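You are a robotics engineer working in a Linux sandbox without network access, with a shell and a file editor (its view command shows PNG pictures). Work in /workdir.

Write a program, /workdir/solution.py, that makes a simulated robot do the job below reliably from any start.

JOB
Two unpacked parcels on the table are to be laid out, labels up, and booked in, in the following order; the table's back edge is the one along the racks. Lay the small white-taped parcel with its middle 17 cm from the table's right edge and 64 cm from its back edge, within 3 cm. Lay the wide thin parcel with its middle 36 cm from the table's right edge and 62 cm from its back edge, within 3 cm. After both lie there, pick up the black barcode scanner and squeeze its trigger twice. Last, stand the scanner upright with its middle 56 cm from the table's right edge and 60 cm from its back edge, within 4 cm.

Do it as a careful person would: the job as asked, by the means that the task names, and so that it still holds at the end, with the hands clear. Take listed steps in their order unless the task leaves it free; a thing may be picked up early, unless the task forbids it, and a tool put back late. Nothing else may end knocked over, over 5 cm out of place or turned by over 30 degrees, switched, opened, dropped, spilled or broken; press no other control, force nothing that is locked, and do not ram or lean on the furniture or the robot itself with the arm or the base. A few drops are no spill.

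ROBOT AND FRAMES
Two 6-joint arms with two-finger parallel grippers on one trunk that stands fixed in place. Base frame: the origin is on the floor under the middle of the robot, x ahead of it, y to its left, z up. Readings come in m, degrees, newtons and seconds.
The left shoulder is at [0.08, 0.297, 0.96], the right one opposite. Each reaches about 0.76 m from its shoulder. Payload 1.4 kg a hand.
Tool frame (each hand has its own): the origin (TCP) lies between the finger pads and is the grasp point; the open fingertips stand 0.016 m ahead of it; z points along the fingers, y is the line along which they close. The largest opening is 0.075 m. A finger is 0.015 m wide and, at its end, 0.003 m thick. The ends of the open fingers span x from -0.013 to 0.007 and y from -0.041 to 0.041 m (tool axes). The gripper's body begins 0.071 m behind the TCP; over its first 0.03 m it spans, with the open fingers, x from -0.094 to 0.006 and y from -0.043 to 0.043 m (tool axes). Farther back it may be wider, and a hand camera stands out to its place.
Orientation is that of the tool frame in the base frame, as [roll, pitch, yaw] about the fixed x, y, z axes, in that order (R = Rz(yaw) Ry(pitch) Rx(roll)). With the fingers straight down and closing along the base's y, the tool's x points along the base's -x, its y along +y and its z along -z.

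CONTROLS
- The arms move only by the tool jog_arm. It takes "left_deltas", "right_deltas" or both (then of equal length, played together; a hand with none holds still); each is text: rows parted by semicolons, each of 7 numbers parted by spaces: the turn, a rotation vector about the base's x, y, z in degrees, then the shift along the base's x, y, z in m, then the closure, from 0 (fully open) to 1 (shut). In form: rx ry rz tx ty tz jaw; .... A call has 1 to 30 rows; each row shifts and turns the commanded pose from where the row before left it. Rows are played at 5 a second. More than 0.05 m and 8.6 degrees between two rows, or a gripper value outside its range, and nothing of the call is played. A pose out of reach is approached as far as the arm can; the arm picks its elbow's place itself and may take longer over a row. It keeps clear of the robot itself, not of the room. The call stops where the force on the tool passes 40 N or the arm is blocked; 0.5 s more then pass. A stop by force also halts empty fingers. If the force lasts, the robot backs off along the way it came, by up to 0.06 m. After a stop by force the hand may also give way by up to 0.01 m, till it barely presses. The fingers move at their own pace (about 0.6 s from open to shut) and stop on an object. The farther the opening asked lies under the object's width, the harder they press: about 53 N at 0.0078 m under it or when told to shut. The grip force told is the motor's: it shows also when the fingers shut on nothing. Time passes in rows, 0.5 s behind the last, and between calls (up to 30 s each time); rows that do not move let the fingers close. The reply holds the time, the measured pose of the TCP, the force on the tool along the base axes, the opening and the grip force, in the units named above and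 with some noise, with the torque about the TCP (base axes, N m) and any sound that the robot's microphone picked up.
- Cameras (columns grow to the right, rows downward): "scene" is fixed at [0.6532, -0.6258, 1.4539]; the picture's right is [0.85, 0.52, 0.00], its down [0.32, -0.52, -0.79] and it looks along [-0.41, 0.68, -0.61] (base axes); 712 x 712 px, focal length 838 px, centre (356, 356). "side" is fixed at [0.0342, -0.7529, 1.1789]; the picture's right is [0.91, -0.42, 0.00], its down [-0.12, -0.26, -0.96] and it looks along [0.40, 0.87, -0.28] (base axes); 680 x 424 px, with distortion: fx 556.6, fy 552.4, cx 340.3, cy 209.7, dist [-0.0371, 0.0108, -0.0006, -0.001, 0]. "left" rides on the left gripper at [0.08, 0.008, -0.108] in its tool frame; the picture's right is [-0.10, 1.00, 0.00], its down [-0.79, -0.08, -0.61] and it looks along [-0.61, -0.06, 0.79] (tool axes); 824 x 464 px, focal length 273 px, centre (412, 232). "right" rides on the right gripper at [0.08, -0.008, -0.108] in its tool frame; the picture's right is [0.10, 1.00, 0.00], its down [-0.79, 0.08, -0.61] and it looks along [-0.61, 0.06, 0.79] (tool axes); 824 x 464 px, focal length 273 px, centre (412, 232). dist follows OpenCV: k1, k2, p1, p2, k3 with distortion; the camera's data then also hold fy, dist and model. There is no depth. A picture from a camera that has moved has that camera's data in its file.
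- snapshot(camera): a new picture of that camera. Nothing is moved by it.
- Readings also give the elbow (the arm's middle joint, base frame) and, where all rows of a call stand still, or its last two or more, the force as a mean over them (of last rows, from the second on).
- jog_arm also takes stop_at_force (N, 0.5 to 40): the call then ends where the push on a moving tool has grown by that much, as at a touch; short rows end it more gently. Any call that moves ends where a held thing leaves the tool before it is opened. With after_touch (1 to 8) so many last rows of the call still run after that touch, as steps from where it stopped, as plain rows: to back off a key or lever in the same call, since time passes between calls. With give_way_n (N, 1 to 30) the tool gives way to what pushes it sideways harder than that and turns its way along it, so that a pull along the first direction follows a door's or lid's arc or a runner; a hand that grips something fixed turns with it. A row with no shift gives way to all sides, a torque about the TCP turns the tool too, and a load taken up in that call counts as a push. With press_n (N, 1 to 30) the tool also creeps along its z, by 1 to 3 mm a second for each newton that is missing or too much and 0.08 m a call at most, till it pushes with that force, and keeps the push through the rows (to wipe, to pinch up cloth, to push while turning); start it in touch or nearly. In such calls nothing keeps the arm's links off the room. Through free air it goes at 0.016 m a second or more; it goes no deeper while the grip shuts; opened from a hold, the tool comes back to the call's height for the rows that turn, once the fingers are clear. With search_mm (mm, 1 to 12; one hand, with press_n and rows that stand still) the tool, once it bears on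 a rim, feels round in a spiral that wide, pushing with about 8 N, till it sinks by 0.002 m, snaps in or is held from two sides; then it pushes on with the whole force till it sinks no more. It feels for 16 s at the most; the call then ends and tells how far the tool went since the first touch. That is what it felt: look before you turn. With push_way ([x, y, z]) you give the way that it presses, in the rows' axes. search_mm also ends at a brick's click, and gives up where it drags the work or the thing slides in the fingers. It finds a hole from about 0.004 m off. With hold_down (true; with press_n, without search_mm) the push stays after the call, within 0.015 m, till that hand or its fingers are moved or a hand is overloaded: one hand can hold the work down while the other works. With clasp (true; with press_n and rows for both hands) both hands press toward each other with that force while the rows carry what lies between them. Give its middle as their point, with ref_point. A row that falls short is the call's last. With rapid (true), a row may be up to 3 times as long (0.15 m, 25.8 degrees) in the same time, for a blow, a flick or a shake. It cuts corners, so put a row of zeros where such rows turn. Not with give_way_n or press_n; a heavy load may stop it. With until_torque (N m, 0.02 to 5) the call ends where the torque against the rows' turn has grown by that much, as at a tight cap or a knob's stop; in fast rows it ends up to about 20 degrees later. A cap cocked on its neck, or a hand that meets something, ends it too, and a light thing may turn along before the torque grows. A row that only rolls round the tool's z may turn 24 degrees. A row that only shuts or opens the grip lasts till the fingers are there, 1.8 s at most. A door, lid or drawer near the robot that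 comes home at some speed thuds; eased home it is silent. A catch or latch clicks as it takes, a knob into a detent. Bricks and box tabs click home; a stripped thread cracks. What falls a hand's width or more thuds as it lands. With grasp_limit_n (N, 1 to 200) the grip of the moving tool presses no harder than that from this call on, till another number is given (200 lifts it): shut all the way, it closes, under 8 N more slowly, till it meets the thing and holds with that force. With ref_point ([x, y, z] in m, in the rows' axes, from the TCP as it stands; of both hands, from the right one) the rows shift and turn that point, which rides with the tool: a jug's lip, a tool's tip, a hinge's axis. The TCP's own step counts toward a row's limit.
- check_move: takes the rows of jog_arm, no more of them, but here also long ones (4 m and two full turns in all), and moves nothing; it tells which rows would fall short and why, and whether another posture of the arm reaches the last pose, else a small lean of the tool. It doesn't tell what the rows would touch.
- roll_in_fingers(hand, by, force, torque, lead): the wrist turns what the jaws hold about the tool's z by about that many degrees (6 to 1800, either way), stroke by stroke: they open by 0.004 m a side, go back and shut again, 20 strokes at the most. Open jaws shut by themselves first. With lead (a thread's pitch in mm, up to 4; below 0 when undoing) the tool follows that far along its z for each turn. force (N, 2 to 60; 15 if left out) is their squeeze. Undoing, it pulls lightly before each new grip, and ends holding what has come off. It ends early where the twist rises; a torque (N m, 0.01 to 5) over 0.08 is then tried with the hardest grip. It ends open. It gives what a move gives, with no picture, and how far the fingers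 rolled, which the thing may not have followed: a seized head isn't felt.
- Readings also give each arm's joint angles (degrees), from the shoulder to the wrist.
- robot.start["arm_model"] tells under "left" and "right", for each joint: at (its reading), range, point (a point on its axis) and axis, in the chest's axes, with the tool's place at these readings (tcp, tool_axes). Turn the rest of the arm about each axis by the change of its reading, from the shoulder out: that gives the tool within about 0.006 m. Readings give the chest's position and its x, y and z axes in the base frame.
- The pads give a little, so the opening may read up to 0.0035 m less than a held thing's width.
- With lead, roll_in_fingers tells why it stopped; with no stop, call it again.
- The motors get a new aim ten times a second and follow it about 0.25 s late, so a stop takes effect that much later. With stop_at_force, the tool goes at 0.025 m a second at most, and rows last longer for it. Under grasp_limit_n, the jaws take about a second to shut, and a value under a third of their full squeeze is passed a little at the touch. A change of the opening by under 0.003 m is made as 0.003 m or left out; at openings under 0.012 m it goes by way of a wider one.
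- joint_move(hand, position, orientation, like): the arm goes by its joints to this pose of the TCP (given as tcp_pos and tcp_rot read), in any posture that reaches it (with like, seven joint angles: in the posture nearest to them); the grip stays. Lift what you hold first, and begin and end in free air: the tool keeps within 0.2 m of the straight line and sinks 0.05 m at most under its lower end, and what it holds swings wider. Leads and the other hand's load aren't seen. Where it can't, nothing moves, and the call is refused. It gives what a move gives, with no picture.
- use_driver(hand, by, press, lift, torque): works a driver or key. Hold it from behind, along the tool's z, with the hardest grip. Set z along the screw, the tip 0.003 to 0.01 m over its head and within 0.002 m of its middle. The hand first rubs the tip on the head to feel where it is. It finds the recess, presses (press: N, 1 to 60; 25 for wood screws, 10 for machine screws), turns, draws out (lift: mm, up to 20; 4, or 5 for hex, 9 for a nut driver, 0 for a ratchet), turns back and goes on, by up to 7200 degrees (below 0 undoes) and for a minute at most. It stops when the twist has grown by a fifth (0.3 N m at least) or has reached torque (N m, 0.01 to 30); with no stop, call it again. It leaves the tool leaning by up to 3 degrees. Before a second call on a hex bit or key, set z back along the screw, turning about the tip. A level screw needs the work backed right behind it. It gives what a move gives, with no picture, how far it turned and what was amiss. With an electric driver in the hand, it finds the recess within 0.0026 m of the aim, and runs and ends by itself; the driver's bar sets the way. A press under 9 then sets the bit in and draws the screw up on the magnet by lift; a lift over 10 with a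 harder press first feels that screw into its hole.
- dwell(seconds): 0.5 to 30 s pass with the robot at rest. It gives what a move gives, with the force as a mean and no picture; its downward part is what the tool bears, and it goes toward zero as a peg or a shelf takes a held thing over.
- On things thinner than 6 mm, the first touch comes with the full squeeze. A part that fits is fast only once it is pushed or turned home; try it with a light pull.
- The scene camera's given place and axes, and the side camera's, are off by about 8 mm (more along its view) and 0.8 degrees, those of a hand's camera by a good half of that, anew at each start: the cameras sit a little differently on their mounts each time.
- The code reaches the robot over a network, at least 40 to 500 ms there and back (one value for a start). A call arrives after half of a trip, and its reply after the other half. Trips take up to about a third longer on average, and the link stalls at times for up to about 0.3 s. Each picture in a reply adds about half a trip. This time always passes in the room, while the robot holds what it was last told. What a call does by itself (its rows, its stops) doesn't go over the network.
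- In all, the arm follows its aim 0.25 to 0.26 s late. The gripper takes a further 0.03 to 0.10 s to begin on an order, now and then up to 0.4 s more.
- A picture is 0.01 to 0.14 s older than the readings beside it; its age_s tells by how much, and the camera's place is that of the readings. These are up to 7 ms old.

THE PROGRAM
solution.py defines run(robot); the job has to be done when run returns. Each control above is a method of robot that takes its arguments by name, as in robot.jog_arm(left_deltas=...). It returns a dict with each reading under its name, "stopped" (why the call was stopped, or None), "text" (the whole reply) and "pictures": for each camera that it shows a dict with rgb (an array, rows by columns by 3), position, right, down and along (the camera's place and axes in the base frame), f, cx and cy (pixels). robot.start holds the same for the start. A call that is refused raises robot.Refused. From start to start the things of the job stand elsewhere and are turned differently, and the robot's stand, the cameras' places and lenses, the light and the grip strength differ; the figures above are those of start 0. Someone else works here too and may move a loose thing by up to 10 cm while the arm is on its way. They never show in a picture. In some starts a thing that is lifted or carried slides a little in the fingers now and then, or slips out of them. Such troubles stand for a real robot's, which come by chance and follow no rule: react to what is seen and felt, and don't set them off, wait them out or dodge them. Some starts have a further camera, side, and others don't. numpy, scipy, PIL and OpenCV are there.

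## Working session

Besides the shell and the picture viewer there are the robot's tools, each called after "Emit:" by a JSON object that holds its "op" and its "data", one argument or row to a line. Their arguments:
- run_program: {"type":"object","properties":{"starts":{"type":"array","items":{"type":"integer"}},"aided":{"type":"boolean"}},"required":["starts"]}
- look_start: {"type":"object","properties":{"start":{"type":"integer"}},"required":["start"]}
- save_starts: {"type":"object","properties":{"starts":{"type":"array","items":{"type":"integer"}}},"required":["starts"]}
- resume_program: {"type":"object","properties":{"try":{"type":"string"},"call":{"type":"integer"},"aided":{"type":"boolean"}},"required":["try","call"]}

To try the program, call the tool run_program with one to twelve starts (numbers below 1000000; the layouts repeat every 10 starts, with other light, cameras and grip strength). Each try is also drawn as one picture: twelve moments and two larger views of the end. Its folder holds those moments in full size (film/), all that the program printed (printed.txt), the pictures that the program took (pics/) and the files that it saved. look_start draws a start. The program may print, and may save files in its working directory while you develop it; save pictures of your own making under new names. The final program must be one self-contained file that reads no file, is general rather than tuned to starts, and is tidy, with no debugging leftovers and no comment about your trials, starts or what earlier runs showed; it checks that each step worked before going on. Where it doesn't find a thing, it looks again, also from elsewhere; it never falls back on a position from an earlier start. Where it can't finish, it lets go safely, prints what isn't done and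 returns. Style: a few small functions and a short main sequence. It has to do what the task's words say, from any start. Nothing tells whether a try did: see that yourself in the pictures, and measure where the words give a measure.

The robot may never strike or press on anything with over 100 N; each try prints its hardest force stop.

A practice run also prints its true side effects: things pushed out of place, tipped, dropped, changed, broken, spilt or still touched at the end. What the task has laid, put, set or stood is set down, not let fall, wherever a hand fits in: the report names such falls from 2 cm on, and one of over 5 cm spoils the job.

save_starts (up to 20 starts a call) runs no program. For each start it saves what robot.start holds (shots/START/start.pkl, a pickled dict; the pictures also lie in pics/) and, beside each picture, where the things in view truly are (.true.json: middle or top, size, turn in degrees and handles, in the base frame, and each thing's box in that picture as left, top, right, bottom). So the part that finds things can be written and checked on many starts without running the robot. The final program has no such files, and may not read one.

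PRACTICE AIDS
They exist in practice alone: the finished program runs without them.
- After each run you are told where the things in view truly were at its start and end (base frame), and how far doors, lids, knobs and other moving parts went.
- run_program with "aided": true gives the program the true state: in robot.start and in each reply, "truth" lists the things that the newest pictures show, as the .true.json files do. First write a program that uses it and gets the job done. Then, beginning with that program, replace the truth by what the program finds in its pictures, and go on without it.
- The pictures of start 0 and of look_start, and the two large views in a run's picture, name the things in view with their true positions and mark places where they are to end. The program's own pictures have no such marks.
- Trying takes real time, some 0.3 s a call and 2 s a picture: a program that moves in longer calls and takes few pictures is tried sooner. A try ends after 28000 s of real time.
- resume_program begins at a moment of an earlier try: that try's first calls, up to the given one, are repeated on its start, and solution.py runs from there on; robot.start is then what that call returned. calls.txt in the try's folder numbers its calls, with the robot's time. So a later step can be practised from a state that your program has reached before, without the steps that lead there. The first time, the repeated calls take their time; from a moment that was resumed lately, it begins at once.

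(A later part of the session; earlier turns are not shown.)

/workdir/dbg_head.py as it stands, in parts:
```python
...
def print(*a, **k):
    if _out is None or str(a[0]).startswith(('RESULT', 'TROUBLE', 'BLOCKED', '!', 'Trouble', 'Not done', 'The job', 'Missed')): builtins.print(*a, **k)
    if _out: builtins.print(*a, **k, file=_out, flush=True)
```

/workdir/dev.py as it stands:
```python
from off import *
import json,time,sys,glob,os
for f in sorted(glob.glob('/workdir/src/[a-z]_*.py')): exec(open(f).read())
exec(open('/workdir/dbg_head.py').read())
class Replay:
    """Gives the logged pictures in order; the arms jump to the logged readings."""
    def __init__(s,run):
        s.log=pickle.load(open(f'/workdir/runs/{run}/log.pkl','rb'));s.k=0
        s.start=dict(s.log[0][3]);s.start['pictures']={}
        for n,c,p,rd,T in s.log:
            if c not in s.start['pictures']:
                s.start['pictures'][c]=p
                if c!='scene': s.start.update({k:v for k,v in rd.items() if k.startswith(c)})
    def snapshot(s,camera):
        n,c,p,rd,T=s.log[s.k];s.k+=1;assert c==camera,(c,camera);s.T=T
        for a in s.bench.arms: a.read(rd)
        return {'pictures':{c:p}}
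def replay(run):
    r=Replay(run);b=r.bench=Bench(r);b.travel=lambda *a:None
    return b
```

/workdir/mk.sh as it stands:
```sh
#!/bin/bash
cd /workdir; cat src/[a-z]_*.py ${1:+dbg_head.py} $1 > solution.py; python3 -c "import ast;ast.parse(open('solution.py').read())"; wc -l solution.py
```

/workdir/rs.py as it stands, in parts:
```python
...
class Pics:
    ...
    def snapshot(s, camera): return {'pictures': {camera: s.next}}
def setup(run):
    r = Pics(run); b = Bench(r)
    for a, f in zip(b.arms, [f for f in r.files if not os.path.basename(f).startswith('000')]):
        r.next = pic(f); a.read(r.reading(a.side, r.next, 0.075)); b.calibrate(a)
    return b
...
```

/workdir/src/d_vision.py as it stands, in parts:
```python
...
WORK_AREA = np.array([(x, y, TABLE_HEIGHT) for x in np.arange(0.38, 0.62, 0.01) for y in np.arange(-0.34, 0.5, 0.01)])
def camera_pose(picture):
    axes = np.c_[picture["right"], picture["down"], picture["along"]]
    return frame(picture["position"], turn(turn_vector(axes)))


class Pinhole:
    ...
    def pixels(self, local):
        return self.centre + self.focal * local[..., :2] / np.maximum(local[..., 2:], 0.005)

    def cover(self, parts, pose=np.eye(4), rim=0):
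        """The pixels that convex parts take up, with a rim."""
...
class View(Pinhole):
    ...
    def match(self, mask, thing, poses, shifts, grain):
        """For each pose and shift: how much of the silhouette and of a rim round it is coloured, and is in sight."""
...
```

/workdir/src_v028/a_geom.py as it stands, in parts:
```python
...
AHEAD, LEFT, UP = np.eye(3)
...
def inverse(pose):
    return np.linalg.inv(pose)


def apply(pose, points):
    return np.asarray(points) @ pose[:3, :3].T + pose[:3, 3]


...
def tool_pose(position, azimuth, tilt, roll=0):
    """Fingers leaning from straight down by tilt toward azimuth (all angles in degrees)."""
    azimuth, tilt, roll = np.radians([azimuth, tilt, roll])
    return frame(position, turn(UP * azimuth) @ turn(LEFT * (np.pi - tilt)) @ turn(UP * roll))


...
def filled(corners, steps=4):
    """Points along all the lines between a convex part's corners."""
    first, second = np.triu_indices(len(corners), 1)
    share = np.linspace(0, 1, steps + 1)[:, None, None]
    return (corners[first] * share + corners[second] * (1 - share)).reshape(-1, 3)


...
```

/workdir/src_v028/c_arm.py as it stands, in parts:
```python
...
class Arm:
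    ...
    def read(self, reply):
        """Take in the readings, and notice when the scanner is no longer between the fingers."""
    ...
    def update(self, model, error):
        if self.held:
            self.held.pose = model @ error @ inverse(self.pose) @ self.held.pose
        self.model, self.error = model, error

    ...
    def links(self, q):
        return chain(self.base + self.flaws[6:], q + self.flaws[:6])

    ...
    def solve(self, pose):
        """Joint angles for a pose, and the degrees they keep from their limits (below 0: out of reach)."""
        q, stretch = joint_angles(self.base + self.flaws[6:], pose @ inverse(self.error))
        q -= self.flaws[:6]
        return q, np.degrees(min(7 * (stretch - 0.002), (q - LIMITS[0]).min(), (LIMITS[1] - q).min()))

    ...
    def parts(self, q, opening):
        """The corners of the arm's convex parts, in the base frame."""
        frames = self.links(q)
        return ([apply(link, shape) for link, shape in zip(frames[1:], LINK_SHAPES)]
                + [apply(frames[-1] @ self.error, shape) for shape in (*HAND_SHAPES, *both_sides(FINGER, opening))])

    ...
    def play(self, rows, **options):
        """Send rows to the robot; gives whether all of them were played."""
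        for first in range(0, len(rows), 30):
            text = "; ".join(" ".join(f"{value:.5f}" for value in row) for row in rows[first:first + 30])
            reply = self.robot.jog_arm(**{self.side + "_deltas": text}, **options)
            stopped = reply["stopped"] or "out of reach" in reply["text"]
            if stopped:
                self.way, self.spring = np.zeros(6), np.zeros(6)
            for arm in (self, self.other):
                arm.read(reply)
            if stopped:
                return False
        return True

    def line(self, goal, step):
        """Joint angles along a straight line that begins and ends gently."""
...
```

```bash
cd /workdir && cp solution.py final_b.py && cat > solution.py <<'E'
def run(robot):
    print(robot.start["stopped"])
    print(robot.start["text"][:1500])
    for c in ("scene", "left"):
        robot.snapshot(camera=c)
E
```

```text
(no output)
```

Emit:
{"op": "resume_program", "data": {
  "try": "030_start5025",
  "call": 172
}}

```text
start 5025: the program ran to its end; ended at 304 s after 2 calls; force stops 0; side effects: none; picture: runs/031_start5025/film.png
truly, at the start (base frame, m): slim white-taped parcel middle [0.456, -0.145, 0.777], turned 0.0 degrees; sorting table middle [0.774, 0.17, 0.375], turned -90.0 degrees; thin flat parcel middle [0.556, 0.11, 0.772], turned 0.0 degrees; barcode scanner middle [0.518, 0.32, 0.846], turned -171.0 degrees; barcode scanner trigger middle [0.513, 0.353, 0.875], turned to -0.0 degrees (shut 0.0, open 12.0)
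truly, at the end (base frame, m): slim white-taped parcel middle [0.54, -0.298, 0.777], turned -1.0 degrees; sorting table middle [0.774, 0.17, 0.375], turned -90.0 degrees; thin flat parcel middle [0.56, -0.109, 0.772], turned -1.0 degrees; barcode scanner middle [0.585, 0.092, 0.846], turned 71.0 degrees; barcode scanner trigger middle [0.617, 0.081, 0.875], turned to -0.0 degrees (shut 0.0, open 12.0); woven sack middle [0.886, 0.202, 1.113]
truly, parts that move: barcode scanner trigger turns from 0 (shut) to 12 (open) degrees: -0 at the start, -0 to 12 on the way, -0 at the end
None
time: 303.3
left_tcp_pos: [0.6019, 0.0735, 0.9526]
left_tcp_rot: [179.4, 44.5, 160.2]
left_contact_force: [-0.1, 0.6, -0.6]
left_mean force: [-0.16, -0.16, -0.09]
left_wrist_torque: [-0.03, 0.0, 0.01]
left_opening: 0.075
left_grasp_force: 0.1
left_joint angles: [23.4, 42.5, 0.0, 61.2, 31.8, 93.1, 2.5]
left_elbow: [0.242, 0.2209, 1.1548]
left hand out of reach, approached as far as the arm can: row 1 (row 1: the arm can't take that pose from this posture; short by 0.0 m and 4.0 degrees)
right_tcp_pos: [0.1635, -0.5559, 1.025]
right_tcp_rot: [-177.9, 11.6, 118.0]
right_contact_force: [1.7, -2.2, 1.3]
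right_mean force: [1.35, -2.16, 0.86]
right_wrist_torque: [0.03, 0.01, -0.02]
right_opening: 0.075
right_grasp_force: 0.0
right_joint angles: [-66.5, 0.4, 0.0, 93.1, 74.7, 91.2, -4.4]
right_elbow: [0.0689, -0.3199, 1.2239]
left joints allow a turn about the tool's z of: [120.0, -110.0]
chest position: [-0.0001, -0.0, 0.9601]
chest axes: [[1.0, 0.0, 0.0], [0.0, 1.0, 0.0], [0.0, 0.0, 1.0]]
```

Emit:
{"op": "resume_program", "data": {
  "try": "030_start5025",
  "call": 173
}}

```text
start 5025: the program ran to its end; ended at 307 s after 2 calls; force stops 0; side effects: none; picture: runs/032_start5025/film.png
truly, at the start (base frame, m): slim white-taped parcel middle [0.456, -0.145, 0.777], turned 0.0 degrees; sorting table middle [0.774, 0.17, 0.375], turned -90.0 degrees; thin flat parcel middle [0.556, 0.11, 0.772], turned 0.0 degrees; barcode scanner middle [0.518, 0.32, 0.846], turned -171.0 degrees; barcode scanner trigger middle [0.513, 0.353, 0.875], turned to -0.0 degrees (shut 0.0, open 12.0)
truly, at the end (base frame, m): slim white-taped parcel middle [0.54, -0.298, 0.777], turned -1.0 degrees; sorting table middle [0.774, 0.17, 0.375], turned -90.0 degrees; thin flat parcel middle [0.56, -0.109, 0.772], turned -1.0 degrees; barcode scanner middle [0.585, 0.092, 0.846], turned 71.0 degrees; barcode scanner trigger middle [0.617, 0.081, 0.875], turned to -0.0 degrees (shut 0.0, open 12.0); woven sack middle [0.886, 0.202, 1.113]
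truly, parts that move: barcode scanner trigger turns from 0 (shut) to 12 (open) degrees: -0 at the start, -0 to -0 on the way, -0 at the end
None
time: 306.3
left_tcp_pos: [0.5394, 0.0902, 0.9933]
left_tcp_rot: [179.3, 44.1, 160.1]
left_contact_force: [5.4, -1.4, 0.5]
left_wrist_torque: [-0.05, -0.06, -0.06]
left_opening: 0.075
left_grasp_force: 0.1
left_joint angles: [24.6, 26.0, 0.0, 78.0, 32.0, 93.9, 3.4]
left_elbow: [0.183, 0.2431, 1.1969]
right_tcp_pos: [0.1635, -0.5561, 1.0246]
right_tcp_rot: [-177.9, 11.6, 117.9]
right_contact_force: [2.2, -2.2, 1.3]
right_wrist_torque: [0.05, -0.02, 0.0]
right_opening: 0.075
right_grasp_force: 0.1
right_joint angles: [-66.5, 0.4, 0.0, 93.1, 74.7, 91.2, -4.4]
right_elbow: [0.0689, -0.3203, 1.224]
left joints allow a turn about the tool's z of: [120.0, -110.0]
chest position: [-0.0001, -0.0, 0.9601]
chest axes: [[1.0, 0.0, 0.0], [0.0, 1.0, 0.0], [0.0, 0.0, 1.0]]
```

Emit:
{"op": "resume_program", "data": {
  "try": "030_start5012",
  "call": 70
}}

```text
start 5012: the program ran to its end; ended at 144 s after 2 calls; force stops 0; side effects: inbound is still touched; picture: runs/033_start5012/film.png
truly, at the start (base frame, m): slim white-taped parcel middle [0.485, -0.134, 0.777], turned 0.0 degrees; sorting table middle [0.774, 0.22, 0.375], turned -90.0 degrees; thin flat parcel middle [0.551, 0.136, 0.772], turned 0.0 degrees; barcode scanner middle [0.634, 0.361, 0.846], turned -71.0 degrees; barcode scanner trigger middle [0.602, 0.35, 0.875], turned to -0.0 degrees (shut 0.0, open 12.0)
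truly, at the end (base frame, m): slim white-taped parcel middle [0.548, -0.253, 0.777], turned -1.0 degrees; sorting table middle [0.774, 0.22, 0.375], turned -90.0 degrees; thin flat parcel middle [0.562, -0.008, 0.772], turned 0.0 degrees; barcode scanner middle [0.634, 0.361, 0.846], turned -71.0 degrees; barcode scanner trigger middle [0.602, 0.35, 0.875], turned to -0.0 degrees (shut 0.0, open 12.0)
truly, parts that move: barcode scanner trigger turns from 0 (shut) to 12 (open) degrees: -0 at the start, -0 to -0 on the way, -0 at the end
None
time: 143.4
left_tcp_pos: [0.5562, 0.0032, 0.8188]
left_tcp_rot: [-153.3, 2.8, -123.3]
left_contact_force: [1.6, -0.4, 9.5]
left_wrist_torque: [0.07, 0.1, 0.0]
left_opening: 0.0
left_grasp_force: 44.9
left_joint angles: [26.4, 54.1, 0.0, 68.1, 31.0, 89.4, 82.5]
left_elbow: [0.2692, 0.1959, 1.1149]
right_tcp_pos: [0.1696, -0.5641, 1.0222]
right_tcp_rot: [-178.8, 13.6, 113.5]
right_contact_force: [0.2, 0.6, 1.0]
right_wrist_torque: [0.0, 0.02, 0.01]
right_opening: 0.0
right_grasp_force: 44.4
right_joint angles: [-66.8, 0.7, 0.0, 93.4, 72.2, 91.1, -0.3]
right_elbow: [0.0691, -0.321, 1.2241]
left joints allow a turn about the tool's z of: [200.0, -30.0]
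chest position: [-0.0002, -0.0001, 0.96]
chest axes: [[1.0, 0.0, 0.0002], [0.0, 1.0, 0.0], [-0.0002, 0.0, 1.0]]
```

Emit:
{"op": "resume_program", "data": {
  "try": "030_start5012",
  "call": 71
}}

```text
start 5012: the program ran to its end; ended at 147 s after 2 calls; force stops 1, the hardest at 40 N; side effects: inbound is still touched; picture: runs/034_start5012/film.png
truly, at the start (base frame, m): slim white-taped parcel middle [0.485, -0.134, 0.777], turned 0.0 degrees; sorting table middle [0.774, 0.22, 0.375], turned -90.0 degrees; thin flat parcel middle [0.551, 0.136, 0.772], turned 0.0 degrees; barcode scanner middle [0.634, 0.361, 0.846], turned -71.0 degrees; barcode scanner trigger middle [0.602, 0.35, 0.875], turned to -0.0 degrees (shut 0.0, open 12.0)
truly, at the end (base frame, m): slim white-taped parcel middle [0.548, -0.253, 0.777], turned -1.0 degrees; sorting table middle [0.774, 0.22, 0.375], turned -90.0 degrees; thin flat parcel middle [0.562, -0.011, 0.772], turned 0.0 degrees; barcode scanner middle [0.634, 0.361, 0.846], turned -71.0 degrees; barcode scanner trigger middle [0.602, 0.35, 0.875], turned to -0.0 degrees (shut 0.0, open 12.0)
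truly, parts that move: barcode scanner trigger turns from 0 (shut) to 12 (open) degrees: -0 at the start, -0 to -0 on the way, -0 at the end
stopped in row 7 (left hand): the force on the tool passed its limit at 40 N (the readings are from after the stop); the commanded pose is now the measured one
time: 145.4
left_tcp_pos: [0.5585, -0.0127, 0.824]
left_tcp_rot: [-152.5, 2.8, -123.4]
left_contact_force: [5.1, -1.8, 1.3]
left_wrist_torque: [0.09, 0.01, -0.02]
left_opening: 0.0
left_grasp_force: 0.1
left_joint angles: [27.8, 55.5, 0.0, 64.5, 32.4, 89.9, 83.7]
left_elbow: [0.2702, 0.1889, 1.1099]
right_tcp_pos: [0.17, -0.5639, 1.0223]
right_tcp_rot: [-178.8, 13.6, 113.5]
right_contact_force: [0.4, -0.1, 0.4]
right_wrist_torque: [-0.03, 0.03, 0.02]
right_opening: 0.0
right_grasp_force: 44.4
right_joint angles: [-66.7, 0.7, 0.0, 93.4, 72.2, 91.1, -0.3]
right_elbow: [0.0691, -0.321, 1.2241]
left joints allow a turn about the tool's z of: [210.0, -30.0]
chest position: [-0.0, -0.0001, 0.96]
chest axes: [[1.0, -0.0001, 0.0], [0.0001, 1.0, 0.0], [0.0, 0.0, 1.0]]
stops so far: 1, the hardest at 40 N
stopped in row 7 (left hand): the force on the tool passed its limit at 40 N (the readings are from after the stop); the commanded pose is now the measured one
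```

```bash
cd /workdir && cp final_b.py solution.py && wc -l solution.py
```

```text
1063 solution.py
```

```bash
cd /workdir && grep -r -h -i "BLOCKED" runs/*/printed.txt runs/*/full.txt 2>/dev/null | cut -c1-220 | sed 's/[0-9]\+\.[0-9]\+/#/g; s/row [0-9]*/row N/g' | sort | uniq -c | sort -rn | head -20; grep -r -i "out of reach" runs/*/printed.txt runs/*/full.txt 2>/dev/null | cut -c1-330 | head -30; grep -n "out of reach" src_v020/*.py src_v025/*.py
```

```text
     12 BLOCKED right stopped in row N (right hand): the arm was blocked (hand on something outside); the commanded pose is now the measured one []
      9 BLOCKED right stopped in row N (right hand): the force on the tool passed its limit at 40 N (the readings are from after the stop); the commanded pose is now the measured one []
      8 BLOCKED right None ['right hand out of reach, approached as far as the arm can: row N (row N: joint 4 at its end (1 is at the shoulder); short by # m and # degrees)']
      6 BLOCKED right None ["right hand out of reach, approached as far as the arm can: row N (row N: the arm can't take that pose from this posture; short by # m and # degrees)"]
      2 BLOCKED left stopped in row N (left hand): the held thing left the tool; the commanded pose is now the measured one []
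runs/007_start3/printed.txt:right hand out of reach, approached as far as the arm can: row 2 (row 2: the arm would meet the other arm; short by 0.013 m and 0.0 degrees)
runs/018_start12/printed.txt:BLOCKED right None ["right hand out of reach, approached as far as the arm can: row 1 (row 1: the arm can't take that pose from this posture; short by 0.0 m and 3.0 degrees)"]
runs/019_start22/printed.txt:BLOCKED right None ["right hand out of reach, approached as far as the arm can: row 1 (row 1: the arm can't take that pose from this posture; short by 0.0 m and 3.0 degrees)"]
runs/020_start30/printed.txt:BLOCKED right None ['right hand out of reach, approached as far as the arm can: row 4 (row 4: joint 4 at its end (1 is at the shoulder); short by 0.01 m and 0.0 degrees)']
runs/020_start30/printed.txt:BLOCKED right None ['right hand out of reach, approached as far as the arm can: row 1 (row 1: joint 4 at its end (1 is at the shoulder); short by 0.01 m and 1.0 degrees)']
runs/020_start30/printed.txt:BLOCKED right None ['right hand out of reach, approached as far as the arm can: row 1 (row 1: joint 4 at its end (1 is at the shoulder); short by 0.009 m and 1.0 degrees)']
runs/021_start54/printed.txt:BLOCKED right None ['right hand out of reach, approached as far as the arm can: row 3 (row 3: joint 4 at its end (1 is at the shoulder); short by 0.008 m and 0.0 degrees)']
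runs/025_start42/printed.txt:BLOCKED right None ["right hand out of reach, approached as far as the arm can: row 1 (row 1: the arm can't take that pose from this posture; short by 0.0 m and 3.0 degrees)"]
runs/031_start5025/printed.txt:left hand out of reach, approached as far as the arm can: row 1 (row 1: the arm can't take that pose from this posture; short by 0.0 m and 4.0 degrees)
runs/018_start12/full.txt:BLOCKED right None ["right hand out of reach, approached as far as the arm can: row 1 (row 1: the arm can't take that pose from this posture; short by 0.0 m and 3.0 degrees)"]
runs/019_start22/full.txt:BLOCKED right None ["right hand out of reach, approached as far as the arm can: row 1 (row 1: the arm can't take that pose from this posture; short by 0.0 m and 3.0 degrees)"]
runs/020_start30/full.txt:BLOCKED right None ['right hand out of reach, approached as far as the arm can: row 4 (row 4: joint 4 at its end (1 is at the shoulder); short by 0.01 m and 0.0 degrees)']
runs/020_start30/full.txt:BLOCKED right None ['right hand out of reach, approached as far as the arm can: row 1 (row 1: joint 4 at its end (1 is at the shoulder); short by 0.01 m and 1.0 degrees)']
runs/020_start30/full.txt:BLOCKED right None ['right hand out of reach, approached as far as the arm can: row 1 (row 1: joint 4 at its end (1 is at the shoulder); short by 0.009 m and 1.0 degrees)']
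runs/021_start54/full.txt:BLOCKED right None ['right hand out of reach, approached as far as the arm can: row 3 (row 3: joint 4 at its end (1 is at the shoulder); short by 0.008 m and 0.0 degrees)']
runs/025_start42/full.txt:BLOCKED right None ["right hand out of reach, approached as far as the arm can: row 1 (row 1: the arm can't take that pose from this posture; short by 0.0 m and 3.0 degrees)"]
src_v020/c_arm.py:110:        """Joint angles for a pose, and the degrees they keep from their limits (below 0: out of reach)."""
src_v020/c_arm.py:149:            stopped = reply["stopped"] or "out of reach" in reply["text"]
src_v025/c_arm.py:110:        """Joint angles for a pose, and the degrees they keep from their limits (below 0: out of reach)."""
src_v025/c_arm.py:149:            stopped = reply["stopped"] or "out of reach" in reply["text"]
```

```bash
cd /workdir && for r in 018_start12 019_start22 025_start42 021_start54 020_start30; do echo "== $r"; grep -n -B2 -A3 "out of reach" runs/$r/full.txt | cut -c1-260; done; ls -d runs/01[4-9]* runs/02[0-5]* | wc -l; grep -l "force on the tool" runs/*/full.txt runs/*/printed.txt | sort -u
```

```text
== 018_start12
31-   near right 0 [-0.0023 -0.0008 -0.0422] [-2.   0.2  0.8  3.   0.7 -0.6][8 9 1] e3/0.5 wide [-2 -2] -1.6 | small [-8 -3] -1.8 | scanner [ 4 -1] 5.0 | table [  6 -11] -1.7
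32-PINCH 0.0551 0.0656 wide [-2 -2] -1.6 | small [-8 -3] -1.8 | scanner [ 4 -1] 4.8 | table [  6 -11] -1.7
33:BLOCKED right None ["right hand out of reach, approached as far as the arm can: row 1 (row 1: the arm can't take that pose from this posture; short by 0.0 m and 3.0 degrees)"]
34-PINCH 0.0527 0.0656 wide [-2 -2] -1.6 | small [-8 -3] -1.8 | scanner [ 4 -1] 4.8 | table [  6 -11] -1.7
35-   look  0.68 0.54 [0.74 0.84 0.88 0.82]
36-STAND [ 0.0209 -0.0002  0.1739] wide [-2 -2] -1.6 | small [-8 -3] -1.8 | scanner [4 1] 4.5 | table [  6 -11] -1.7
== 019_start22
30-   near right 0 [ 0.001   0.0017 -0.0453] [-0.5  0.1  1.3  2.7  1.  -0.1][10  1  1] e2/0.2 wide [-6  1] -0.0 | small [-7  0] -0.2 | scanner [-5  2] 5.8 | table [-5  2] -0.2
31-PINCH 0.0542 [ 29.  62. -34.  23.  59. 106.]
32:BLOCKED right None ["right hand out of reach, approached as far as the arm can: row 1 (row 1: the arm can't take that pose from this posture; short by 0.0 m and 3.0 degrees)"]
33-PINCH 0.052 [ 29.  62. -34.  22.  58. 104.]
34-   look  0.69 0.55 [0.71 0.93 0.87 0.89]
35-STAND [ 0.0198 -0.0006  0.1706] wide [-6  1] 0.0 | small [-7  0] -0.2 | scanner [-4  2] 5.5 | table [-5  2] -0.2
== 025_start42
19-   look ['wide ', 'small', 'scann'] ['[ 1.2  0.5  0.8  3.3 -2.4 -0.8][ 6 -2  0] e6/0.2', '[-0.2  0.2  1.   2.5  1.  -0.5][13 -2  1] e2/0.9'] wide [-3  0] 0.4 | small [-3  0] 0.7 | scanner [-3  3] 6.3 | table [-4  2] 0.3
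20-   look ['wide ', 'small', 'scann'] ['[ 1.   0.5  0.9  3.2 -2.2 -1. ][ 4 -2  2] e6/1.1', '[-0.2 -0.1  1.2  2.6  0.7 -0.4][14 -2  0] e2/0.7'] wide [-3  0] 0.3 | small [-3  0] 0.7 | scanner [-3  2] 6.6 | table [-4  2] 0.3
21:BLOCKED right None ["right hand out of reach, approached as far as the arm can: row 1 (row 1: the arm can't take that pose from this posture; short by 0.0 m and 3.0 degrees)"]
22-Squeezed the trigger.
23-PINCH True (0.0521, 16.8) [ 28.  61. -31.  23.  59. 103.]
24-Squeezed the trigger.
== 021_start54
57-DOWN [0.4862 0.1525 0.778 ] [ 0.0039 -0.0049  1.    ]
58-SURVEY True wide [-2  3] -2.3 | small [-10   3] -2.1 | scanner [5 1] -2.0 | table [ 8 -5] -2.1
59:BLOCKED right None ['right hand out of reach, approached as far as the arm can: row 3 (row 3: joint 4 at its end (1 is at the shoulder); short by 0.008 m and 0.0 degrees)']
60-The job is done.
61-calls 306 time 534.5
== 020_start30
31-SURVEY 0.94 0.57 [0.62 0.83 0.44 0.76]
32-TROUBLE the left arm cannot reach far enough
33:BLOCKED right None ['right hand out of reach, approached as far as the arm can: row 4 (row 4: joint 4 at its end (1 is at the shoulder); short by 0.01 m and 0.0 degrees)']
34:BLOCKED right None ['right hand out of reach, approached as far as the arm can: row 1 (row 1: joint 4 at its end (1 is at the shoulder); short by 0.01 m and 1.0 degrees)']
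35:BLOCKED right None ['right hand out of reach, approached as far as the arm can: row 1 (row 1: joint 4 at its end (1 is at the shoulder); short by 0.009 m and 1.0 degrees)']
36-TROUBLE out the left arm cannot reach far enough
74
runs/002_start0/printed.txt
runs/010_start3/printed.txt
runs/012_start0/printed.txt
runs/012_start1/printed.txt
runs/012_start4/printed.txt
runs/019_start27/full.txt
runs/019_start27/printed.txt
runs/034_start5012/printed.txt
```

```bash
cd /workdir && python3 - <<'E'
p='src/c_arm.py'; s=open(p).read()
old=s[s.index("            stopped = reply[\"stopped\"] or"):s.index("        return True\n\n    def line")]
new='''            if reply["stopped"]:
                self.way, self.spring = np.zeros(6), np.zeros(6)
            for arm in (self, self.other):
                arm.read(reply)
            if reply["stopped"] or "out of reach" in reply["text"]:
                return False
'''
open(p,'w').write(s.replace(old,new))
E
cat > t_occ.py <<'E'
from rs import *
b = setup('030_start5025')
for a in b.arms: a.q = a.solve(tool_pose([0.17, 0.55 * a.sign, 1.02], 66 * a.sign, 10))[0]; a.update(a.links(a.q)[-1], a.error)
seen = {}
for f in glob.glob('runs/*/pics/000_scene.json') + glob.glob('shots/*/pics/*scene.json'):
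    n = int(f.split('/')[1].split('start')[-1]); p = json.load(open(f))
    if 'position' in p: seen[n] = p
out = []
for n, p in seen.items():
    cam = Pinhole(camera_pose(p), p['f'], [712, 712], [356, 356])
    m = cam.cover([filled(part) for arm in b.arms for part in arm.parts(arm.q, arm.opening)], rim=4)
    u = cam.pixels(apply(inverse(cam.pose), WORK_AREA + 0.03 * UP)).round().astype(int); inside = ((u >= 0) & (u < 712)).all(1)
    hid = np.zeros(len(u), bool); hid[inside] = m[u[inside, 1], u[inside, 0]]
    out.append((hid.mean(), 1 - inside.mean(), n, p['position'], p['f']))
builtins.print(len(out))
for o in sorted(out, reverse=True)[:15]: builtins.print(f'{o[0]:.2f} {o[1]:.2f}', *o[2:])
P = np.array([o[3] for o in out]); d = P - [0.45, 0, 0.8]
builtins.print(np.percentile(np.degrees(np.arctan2(d[:, 1], d[:, 0])), [0, 5, 25, 50, 75, 95, 100]), np.percentile(P[:, 2], [0, 5, 25, 50, 75, 95, 100]))
E
python3 t_occ.py
```

```text
119
0.13 0.00 5025 [-0.0679, -0.7455, 1.0864] 978.1
0.00 0.22 11 [1.1244, -0.125, 1.1263] 645.4
0.00 0.19 111 [0.9116, -0.1998, 1.383] 750.3
0.00 0.18 41 [0.8984, -0.1198, 1.4249] 748.6
0.00 0.17 60 [0.5357, -0.6328, 1.3408] 905.3
0.00 0.15 400 [0.4848, -0.6254, 1.3679] 898.4
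0.00 0.14 3330 [0.5918, -0.6677, 1.4347] 978.1
0.00 0.14 61 [1.2728, -0.4989, 1.2521] 978.1
0.00 0.14 101 [0.8828, -0.3255, 1.3453] 724.9
0.00 0.14 110 [0.4342, -0.6787, 1.4662] 978.1
0.00 0.13 10 [0.7424, -0.6075, 1.4191] 883.0
0.00 0.13 5010 [0.6719, -0.4267, 1.6061] 842.2
0.00 0.13 21 [1.1725, -0.3244, 1.5824] 978.1
0.00 0.11 40 [0.6328, -0.3574, 1.5784] 756.6
0.00 0.11 5014 [0.2836, -0.7058, 1.3184] 910.3
[-124.7878 -102.6461  -87.6012  -72.2341  -57.5192  -23.3856  -10.5006] [1.0864 1.3148 1.3861 1.4664 1.5658 1.7663 2.044 ]
```

```bash
cd /workdir && grep -n -B3 -A3 "force on the tool" runs/019_start27/full.txt | cut -c1-260; grep -h "STROKE" runs/02[1-5]*/full.txt | awk '{print $2}' | sort | uniq -c; python3 - <<'E'
import re,glob,numpy as np
R=[]
for f in sorted(glob.glob('/workdir/runs/02[1-5]*/full.txt')):
    L=open(f).read().splitlines()
    for i,l in enumerate(L):
        m=re.match(r'STROKE (\w+) \[(.*?)\] tilt (\S+) \[(.*?)\]',l)
        if m: R.append((f.split('/')[3],m[1],np.array(m[2].split(),float),float(m[3]),np.array(m[4].split(),float),'BLOCKED' in L[i+1]))
print(len(R),sum(r[5] for r in R))
for r in R:
    if r[5]: print(r)
print(np.histogram([abs(r[4][5]) for r in R],bins=[0,25,65,120]))
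E
```

```text
47-   look  0.72 0.47 0.62 [0.56 0.87 0.83 0.81]
48-STROKE wide  right [-0.0253 -0.158 ] [ 51.  51. -17.  10.  -9. -84.] [-1.1  0.3  1.  -0.7  1.   1.6][-4 -2  2] e1/0.8
49-   push 5.5
50:BLOCKED right stopped in row 13 (right hand): the force on the tool passed its limit at 40 N (the readings are from after the stop); the commanded pose is now the measured one []
51-   look  0.00>0.71 0.46 0.64 [0.62 0.85 0.84 0.87]
52-   moved [-0.0001 -0.001 ] wide [ 2 -6] -0.1 | small [-1 -7] -0.3 | scanner [ 2 -6] -0.1 | table [ 1 -4] -0.2
53-   look  0.67 0.47 0.58 [0.63 0.87 0.84 0.84]
--
95-   look  0.72 0.45 0.63 [0.71 0.94 0.83 0.78]
96-STROKE wide  right [-0.0258 -0.1579] [ 41.  51. -22.  14.  -2.  45.] [-0.5  0.6  0.7 -1.2 -0.4  2.1][-6 -4  3] e2/0.3
97-   push 5.6
98:BLOCKED right stopped in row 13 (right hand): the force on the tool passed its limit at 40 N (the readings are from after the stop); the commanded pose is now the measured one []
99-   look  0.01>0.69 0.56 0.67 [0.64 0.88 0.87 0.85]
100-   moved [-0.0006 -0.0028] wide [ 3 -6] -0.6 | small [-2 -7] -0.5 | scanner [ 2 -7] -0.4 | table [ 1 -5] -0.3
101-   look  0.75 0.58 0.51 [0.63 0.9  0.88 0.76]
     24 left
    100 right
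124 2
('021_start54', 'right', array([ 0.0037, -0.16  ]), 30.0, array([ 54.,  53., -31.,  44.,  -5., -81.]), True)
('024_start54', 'right', array([ 0.0041, -0.1599]), 30.0, array([ 53.,  62., -34.,  38.,  -3., -81.]), True)
(array([87, 24, 13]), array([  0,  25,  65, 120]))
```

```bash
cd /workdir && python3 - <<'E'
import cv2,glob,numpy as np
fs=sorted(glob.glob('runs/033_start5012/pics/*.png'))+sorted(glob.glob('runs/034_start5012/pics/*.png')); print(fs)
fs=[f for f in fs if not f.split('/')[-1].startswith('000')]
ims=[cv2.imread(f) for f in fs]
ims=[cv2.resize(i[150:600,150:650] if i.shape[0]==712 else i,None,fx=1,fy=1)[:450] for i in ims]
cv2.imwrite('view/stop.png',np.vstack([np.hstack(ims[:2]),np.hstack(ims[2:4])]))
E
```

```text
['runs/033_start5012/pics/089_scene.png', 'runs/033_start5012/pics/090_left.png', 'runs/034_start5012/pics/091_scene.png', 'runs/034_start5012/pics/092_left.png']
```

View /workdir/view/stop.png

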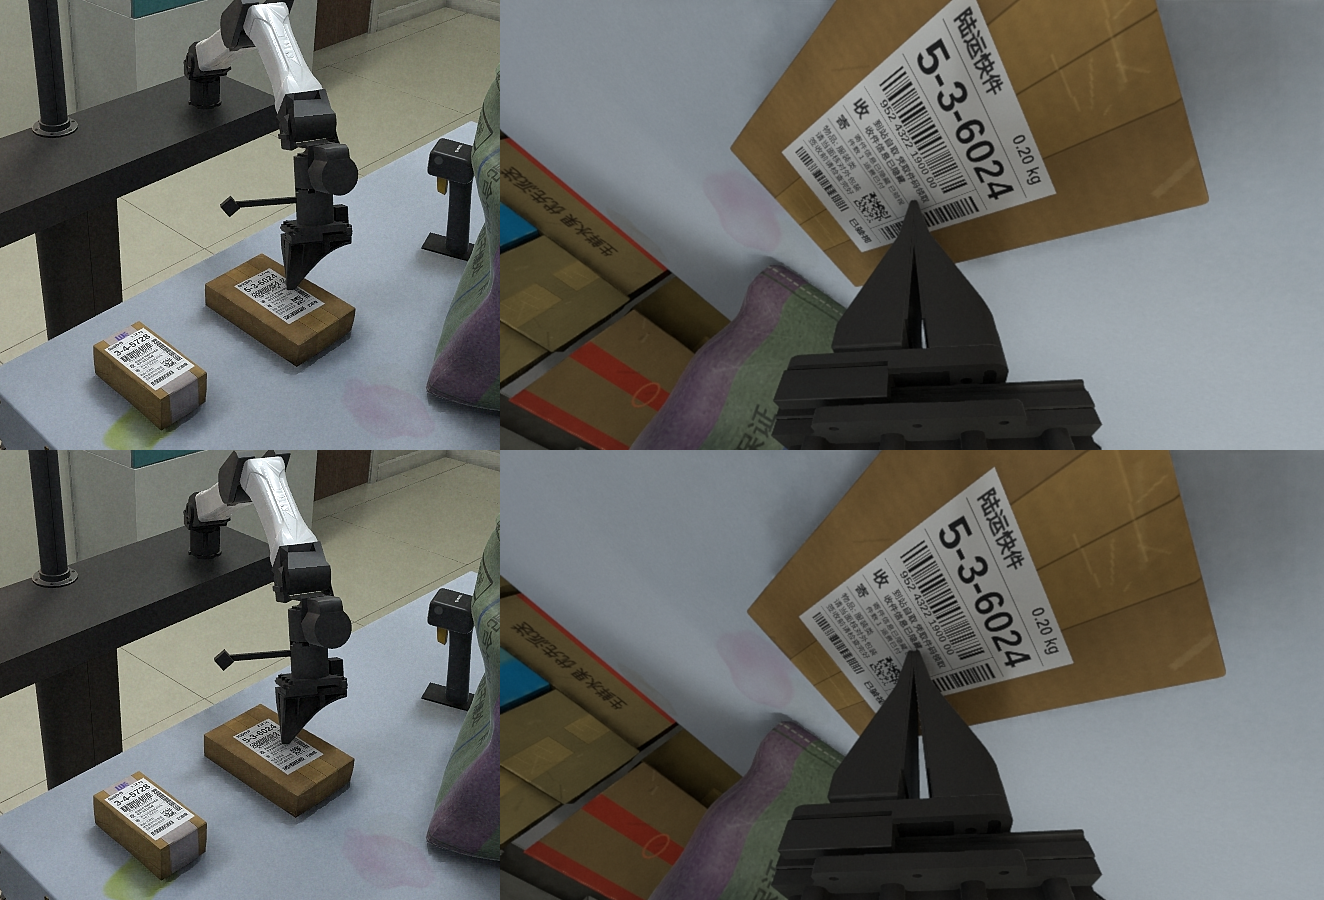

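```bash
cd /workdir && ./mk.sh && diff final_b.py solution.py; cp solution.py final_c.py
```

```text
1062 solution.py
303,304c303
<             stopped = reply["stopped"] or "out of reach" in reply["text"]
<             if stopped:
---
>             if reply["stopped"]:
308c307
<             if stopped:
---
>             if reply["stopped"] or "out of reach" in reply["text"]:
```

Emit:
{"op": "run_program", "data": {
  "starts": [61230,61231,61232,61233,61234,61235,61236,61237,61238,61239,61242,61245]
}}

```text
start 61230: the program ran to its end; ended at 307 s after 155 calls; force stops 0; side effects: none; picture: runs/035_start61230/film.png
truly, at the start (base frame, m): slim white-taped parcel middle [0.489, 0.018, 0.777], turned 0.0 degrees; sorting table middle [0.674, 0.27, 0.375], turned -90.0 degrees; thin flat parcel middle [0.434, 0.138, 0.772], turned 0.0 degrees; barcode scanner middle [0.449, 0.277, 0.846], turned -79.0 degrees; barcode scanner trigger middle [0.416, 0.27, 0.875], turned to -0.0 degrees (shut 0.0, open 12.0)
truly, at the end (base frame, m): slim white-taped parcel middle [0.447, -0.194, 0.777], turned -1.0 degrees; sorting table middle [0.674, 0.27, 0.375], turned -90.0 degrees; thin flat parcel middle [0.464, -0.013, 0.772], turned -1.0 degrees; barcode scanner middle [0.485, 0.193, 0.846], turned -100.0 degrees; barcode scanner trigger middle [0.452, 0.199, 0.875], turned to -0.0 degrees (shut 0.0, open 12.0)
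truly, parts that move: barcode scanner trigger turns from 0 (shut) to 12 (open) degrees: -0 at the start, -0 to 12 on the way, -0 at the end
Squeezed the trigger.
Squeezed the trigger.
The job is done.

start 61231: the program ran to its end; ended at 361 s after 176 calls; force stops 0; side effects: none; picture: runs/035_start61231/film.png
truly, at the start (base frame, m): slim white-taped parcel middle [0.403, -0.161, 0.777], turned 0.0 degrees; sorting table middle [0.724, 0.22, 0.375], turned -90.0 degrees; thin flat parcel middle [0.432, 0.045, 0.772], turned 0.0 degrees; barcode scanner middle [0.452, 0.193, 0.846], turned -173.0 degrees; barcode scanner trigger middle [0.448, 0.226, 0.875], turned to -0.0 degrees (shut 0.0, open 12.0)
truly, at the end (base frame, m): slim white-taped parcel middle [0.504, -0.246, 0.777], turned 0.0 degrees; sorting table middle [0.724, 0.22, 0.375], turned -90.0 degrees; thin flat parcel middle [0.514, -0.062, 0.772], turned 0.0 degrees; barcode scanner middle [0.527, 0.142, 0.846], turned -111.0 degrees; barcode scanner trigger middle [0.496, 0.154, 0.875], turned to -0.0 degrees (shut 0.0, open 12.0)
truly, parts that move: barcode scanner trigger turns from 0 (shut) to 12 (open) degrees: -0 at the start, -0 to 12 on the way, -0 at the end
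Squeezed the trigger.
Squeezed the trigger.
The job is done.

start 61232: the program ran to its end; ended at 323 s after 158 calls; force stops 0; side effects: none; picture: runs/035_start61232/film.png
truly, at the start (base frame, m): slim white-taped parcel middle [0.485, -0.134, 0.777], turned 0.0 degrees; sorting table middle [0.774, 0.22, 0.375], turned -90.0 degrees; thin flat parcel middle [0.551, 0.136, 0.772], turned 0.0 degrees; barcode scanner middle [0.634, 0.361, 0.846], turned -72.0 degrees; barcode scanner trigger middle [0.602, 0.35, 0.875], turned to -0.0 degrees (shut 0.0, open 12.0)
truly, at the end (base frame, m): slim white-taped parcel middle [0.55, -0.257, 0.777], turned -1.0 degrees; sorting table middle [0.774, 0.22, 0.375], turned -90.0 degrees; thin flat parcel middle [0.56, -0.064, 0.772], turned -1.0 degrees; barcode scanner middle [0.582, 0.141, 0.846], turned -110.0 degrees; barcode scanner trigger middle [0.551, 0.153, 0.875], turned to -0.0 degrees (shut 0.0, open 12.0)
truly, parts that move: barcode scanner trigger turns from 0 (shut) to 12 (open) degrees: -0 at the start, -0 to 12 on the way, -0 at the end
Squeezed the trigger.
Squeezed the trigger.
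The job is done.

start 61233: the program ran to its end; ended at 470 s after 202 calls; force stops 0; side effects: none; picture: runs/035_start61233/film.png
truly, at the start (base frame, m): slim white-taped parcel middle [0.548, -0.072, 0.777], turned 0.0 degrees; sorting table middle [0.774, 0.22, 0.375], turned -90.0 degrees; thin flat parcel middle [0.46, 0.068, 0.772], turned 0.0 degrees; barcode scanner middle [0.555, 0.222, 0.846], turned -178.0 degrees; barcode scanner trigger middle [0.554, 0.255, 0.875], turned to -0.0 degrees (shut 0.0, open 12.0)
truly, at the end (base frame, m): slim white-taped parcel middle [0.545, -0.243, 0.777], turned -2.0 degrees; sorting table middle [0.774, 0.22, 0.375], turned -90.0 degrees; thin flat parcel middle [0.559, -0.054, 0.772], turned -1.0 degrees; barcode scanner middle [0.577, 0.144, 0.846], turned 70.0 degrees; barcode scanner trigger middle [0.608, 0.132, 0.875], turned to -0.0 degrees (shut 0.0, open 12.0)
truly, parts that move: barcode scanner trigger turns from 0 (shut) to 12 (open) degrees: -0 at the start, -0 to 12 on the way, -0 at the end
Squeezed the trigger.
Squeezed the trigger.
The job is done.

start 61234: the program ran to its end; ended at 325 s after 170 calls; force stops 0; side effects: none; picture: runs/035_start61234/film.png
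truly, at the start (base frame, m): slim white-taped parcel middle [0.342, 0.032, 0.777], turned 0.0 degrees; sorting table middle [0.674, 0.22, 0.375], turned -90.0 degrees; thin flat parcel middle [0.45, 0.159, 0.772], turned 0.0 degrees; barcode scanner middle [0.494, 0.279, 0.846], turned 95.0 degrees; barcode scanner trigger middle [0.527, 0.282, 0.875], turned to -0.0 degrees (shut 0.0, open 12.0)
truly, at the end (base frame, m): slim white-taped parcel middle [0.449, -0.253, 0.777], turned -2.0 degrees; sorting table middle [0.674, 0.22, 0.375], turned -90.0 degrees; thin flat parcel middle [0.469, -0.051, 0.772], turned -2.0 degrees; barcode scanner middle [0.481, 0.145, 0.846], turned 71.0 degrees; barcode scanner trigger middle [0.513, 0.134, 0.875], turned to -0.0 degrees (shut 0.0, open 12.0)
truly, parts that move: barcode scanner trigger turns from 0 (shut) to 12 (open) degrees: -0 at the start, -0 to 12 on the way, -0 at the end
Squeezed the trigger.
Squeezed the trigger.
The job is done.

start 61235: the program ran to its end; ended at 375 s after 194 calls; force stops 0; side effects: none; picture: runs/035_start61235/film.png
truly, at the start (base frame, m): slim white-taped parcel middle [0.456, -0.145, 0.777], turned 0.0 degrees; sorting table middle [0.774, 0.17, 0.375], turned -90.0 degrees; thin flat parcel middle [0.556, 0.11, 0.772], turned 0.0 degrees; barcode scanner middle [0.518, 0.32, 0.846], turned -171.0 degrees; barcode scanner trigger middle [0.513, 0.353, 0.875], turned to -0.0 degrees (shut 0.0, open 12.0)
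truly, at the end (base frame, m): slim white-taped parcel middle [0.54, -0.297, 0.777], turned 0.0 degrees; sorting table middle [0.774, 0.17, 0.375], turned -90.0 degrees; thin flat parcel middle [0.56, -0.092, 0.772], turned -1.0 degrees; barcode scanner middle [0.577, 0.097, 0.846], turned 70.0 degrees; barcode scanner trigger middle [0.609, 0.086, 0.875], turned to -0.0 degrees (shut 0.0, open 12.0)
truly, parts that move: barcode scanner trigger turns from 0 (shut) to 12 (open) degrees: -0 at the start, -0 to 12 on the way, -0 at the end
Squeezed the trigger.
Squeezed the trigger.
The job is done.

start 61236: the program ran to its end; ended at 313 s after 155 calls; force stops 0; side effects: none; picture: runs/035_start61236/film.png
truly, at the start (base frame, m): slim white-taped parcel middle [0.514, -0.131, 0.777], turned 0.0 degrees; sorting table middle [0.674, 0.22, 0.375], turned -90.0 degrees; thin flat parcel middle [0.486, 0.039, 0.772], turned 0.0 degrees; barcode scanner middle [0.488, 0.39, 0.846], turned 20.0 degrees; barcode scanner trigger middle [0.499, 0.358, 0.875], turned to -0.0 degrees (shut 0.0, open 12.0)
truly, at the end (base frame, m): slim white-taped parcel middle [0.448, -0.249, 0.777], turned 0.0 degrees; sorting table middle [0.674, 0.22, 0.375], turned -90.0 degrees; thin flat parcel middle [0.468, -0.055, 0.772], turned 0.0 degrees; barcode scanner middle [0.492, 0.137, 0.846], turned 70.0 degrees; barcode scanner trigger middle [0.523, 0.126, 0.875], turned to -0.0 degrees (shut 0.0, open 12.0)
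truly, parts that move: barcode scanner trigger turns from 0 (shut) to 12 (open) degrees: -0 at the start, -0 to 12 on the way, -0 at the end
Squeezed the trigger.
Squeezed the trigger.
The job is done.

start 61237: the program ran to its end; ended at 366 s after 174 calls; force stops 0; side effects: none; picture: runs/035_start61237/film.png
truly, at the start (base frame, m): slim white-taped parcel middle [0.472, 0.011, 0.777], turned 0.0 degrees; sorting table middle [0.724, 0.22, 0.375], turned -90.0 degrees; thin flat parcel middle [0.544, 0.16, 0.772], turned 0.0 degrees; barcode scanner middle [0.504, 0.288, 0.846], turned 86.0 degrees; barcode scanner trigger middle [0.537, 0.285, 0.875], turned to -0.0 degrees (shut 0.0, open 12.0)
truly, at the end (base frame, m): slim white-taped parcel middle [0.496, -0.254, 0.777], turned -1.0 degrees; sorting table middle [0.724, 0.22, 0.375], turned -90.0 degrees; thin flat parcel middle [0.514, -0.059, 0.772], turned -1.0 degrees; barcode scanner middle [0.532, 0.141, 0.846], turned 70.0 degrees; barcode scanner trigger middle [0.563, 0.13, 0.875], turned to -0.0 degrees (shut 0.0, open 12.0)
truly, parts that move: barcode scanner trigger turns from 0 (shut) to 12 (open) degrees: -0 at the start, -0 to 12 on the way, -0 at the end
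Squeezed the trigger.
Squeezed the trigger.
The job is done.

start 61238: the program ran to its end; ended at 410 s after 185 calls; force stops 0; side effects: none; picture: runs/035_start61238/film.png
truly, at the start (base frame, m): slim white-taped parcel middle [0.506, -0.173, 0.777], turned 0.0 degrees; sorting table middle [0.724, 0.17, 0.375], turned -90.0 degrees; thin flat parcel middle [0.43, 0.091, 0.772], turned 0.0 degrees; barcode scanner middle [0.385, 0.253, 0.846], turned 48.0 degrees; barcode scanner trigger middle [0.41, 0.231, 0.875], turned to -0.0 degrees (shut 0.0, open 12.0)
truly, at the end (base frame, m): slim white-taped parcel middle [0.502, -0.302, 0.777], turned 0.0 degrees; sorting table middle [0.724, 0.17, 0.375], turned -90.0 degrees; thin flat parcel middle [0.515, -0.113, 0.772], turned -1.0 degrees; barcode scanner middle [0.533, 0.093, 0.846], turned 69.0 degrees; barcode scanner trigger middle [0.564, 0.082, 0.875], turned to -0.0 degrees (shut 0.0, open 12.0)
truly, parts that move: barcode scanner trigger turns from 0 (shut) to 12 (open) degrees: -0 at the start, -0 to 12 on the way, -0 at the end
Squeezed the trigger.
Squeezed the trigger.
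The job is done.

start 61239: the program ran to its end; ended at 407 s after 173 calls; force stops 0; side effects: none; picture: runs/035_start61239/film.png
truly, at the start (base frame, m): slim white-taped parcel middle [0.369, -0.039, 0.777], turned 0.0 degrees; sorting table middle [0.674, 0.22, 0.375], turned -90.0 degrees; thin flat parcel middle [0.362, 0.089, 0.772], turned 0.0 degrees; barcode scanner middle [0.448, 0.437, 0.846], turned 18.0 degrees; barcode scanner trigger middle [0.458, 0.405, 0.875], turned to -0.0 degrees (shut 0.0, open 12.0)
truly, at the end (base frame, m): slim white-taped parcel middle [0.453, -0.253, 0.777], turned -2.0 degrees; sorting table middle [0.674, 0.22, 0.375], turned -90.0 degrees; thin flat parcel middle [0.463, -0.052, 0.772], turned -1.0 degrees; barcode scanner middle [0.487, 0.141, 0.846], turned 69.0 degrees; barcode scanner trigger middle [0.519, 0.129, 0.875], turned to -0.0 degrees (shut 0.0, open 12.0)
truly, parts that move: barcode scanner trigger turns from 0 (shut) to 12 (open) degrees: -0 at the start, -0 to 12 on the way, -0 at the end
Squeezed the trigger.
Squeezed the trigger.
The job is done.

start 61242: the program ran to its end; ended at 335 s after 162 calls; force stops 0; side effects: none; picture: runs/035_start61242/film.png
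truly, at the start (base frame, m): slim white-taped parcel middle [0.485, -0.134, 0.777], turned 0.0 degrees; sorting table middle [0.774, 0.22, 0.375], turned -90.0 degrees; thin flat parcel middle [0.551, 0.136, 0.772], turned 0.0 degrees; barcode scanner middle [0.634, 0.361, 0.846], turned -71.0 degrees; barcode scanner trigger middle [0.602, 0.35, 0.875], turned to -0.0 degrees (shut 0.0, open 12.0)
truly, at the end (base frame, m): slim white-taped parcel middle [0.544, -0.25, 0.777], turned -2.0 degrees; sorting table middle [0.774, 0.22, 0.375], turned -90.0 degrees; thin flat parcel middle [0.561, -0.06, 0.772], turned -1.0 degrees; barcode scanner middle [0.573, 0.141, 0.846], turned -109.0 degrees; barcode scanner trigger middle [0.541, 0.151, 0.875], turned to -0.0 degrees (shut 0.0, open 12.0)
truly, parts that move: barcode scanner trigger turns from 0 (shut) to 12 (open) degrees: -0 at the start, -0 to 12 on the way, -0 at the end
Squeezed the trigger.
Squeezed the trigger.
The job is done.

start 61245: the program ran to its end; ended at 3911 s after 1449 calls; force stops 0; side effects: none; picture: runs/035_start61245/film.png
truly, at the start (base frame, m): slim white-taped parcel middle [0.456, -0.145, 0.777], turned 0.0 degrees; sorting table middle [0.774, 0.17, 0.375], turned -90.0 degrees; thin flat parcel middle [0.556, 0.11, 0.772], turned 0.0 degrees; barcode scanner middle [0.518, 0.32, 0.846], turned -171.0 degrees
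truly, at the end (base frame, m): slim white-taped parcel middle [0.544, -0.295, 0.777], turned -2.0 degrees; sorting table middle [0.774, 0.17, 0.375], turned -90.0 degrees; thin flat parcel middle [0.561, -0.112, 0.772], turned 0.0 degrees; barcode scanner middle [0.518, 0.32, 0.846], turned -171.0 degrees; barcode scanner trigger middle [0.513, 0.353, 0.875], turned to -0.0 degrees (shut 0.0, open 12.0)
truly, parts that move: barcode scanner trigger turns from 0 (shut) to 12 (open) degrees: -0 at the start, -0 to -0 on the way, -0 at the end
Trouble: the scanner cannot be picked up
Trouble: the scanner cannot be picked up
Trouble: the scanner cannot be picked up
Trouble: the scanner cannot be picked up
Trouble: the scanner cannot be picked up
Not done: squeeze the trigger twice, stand the scanner on its place
```

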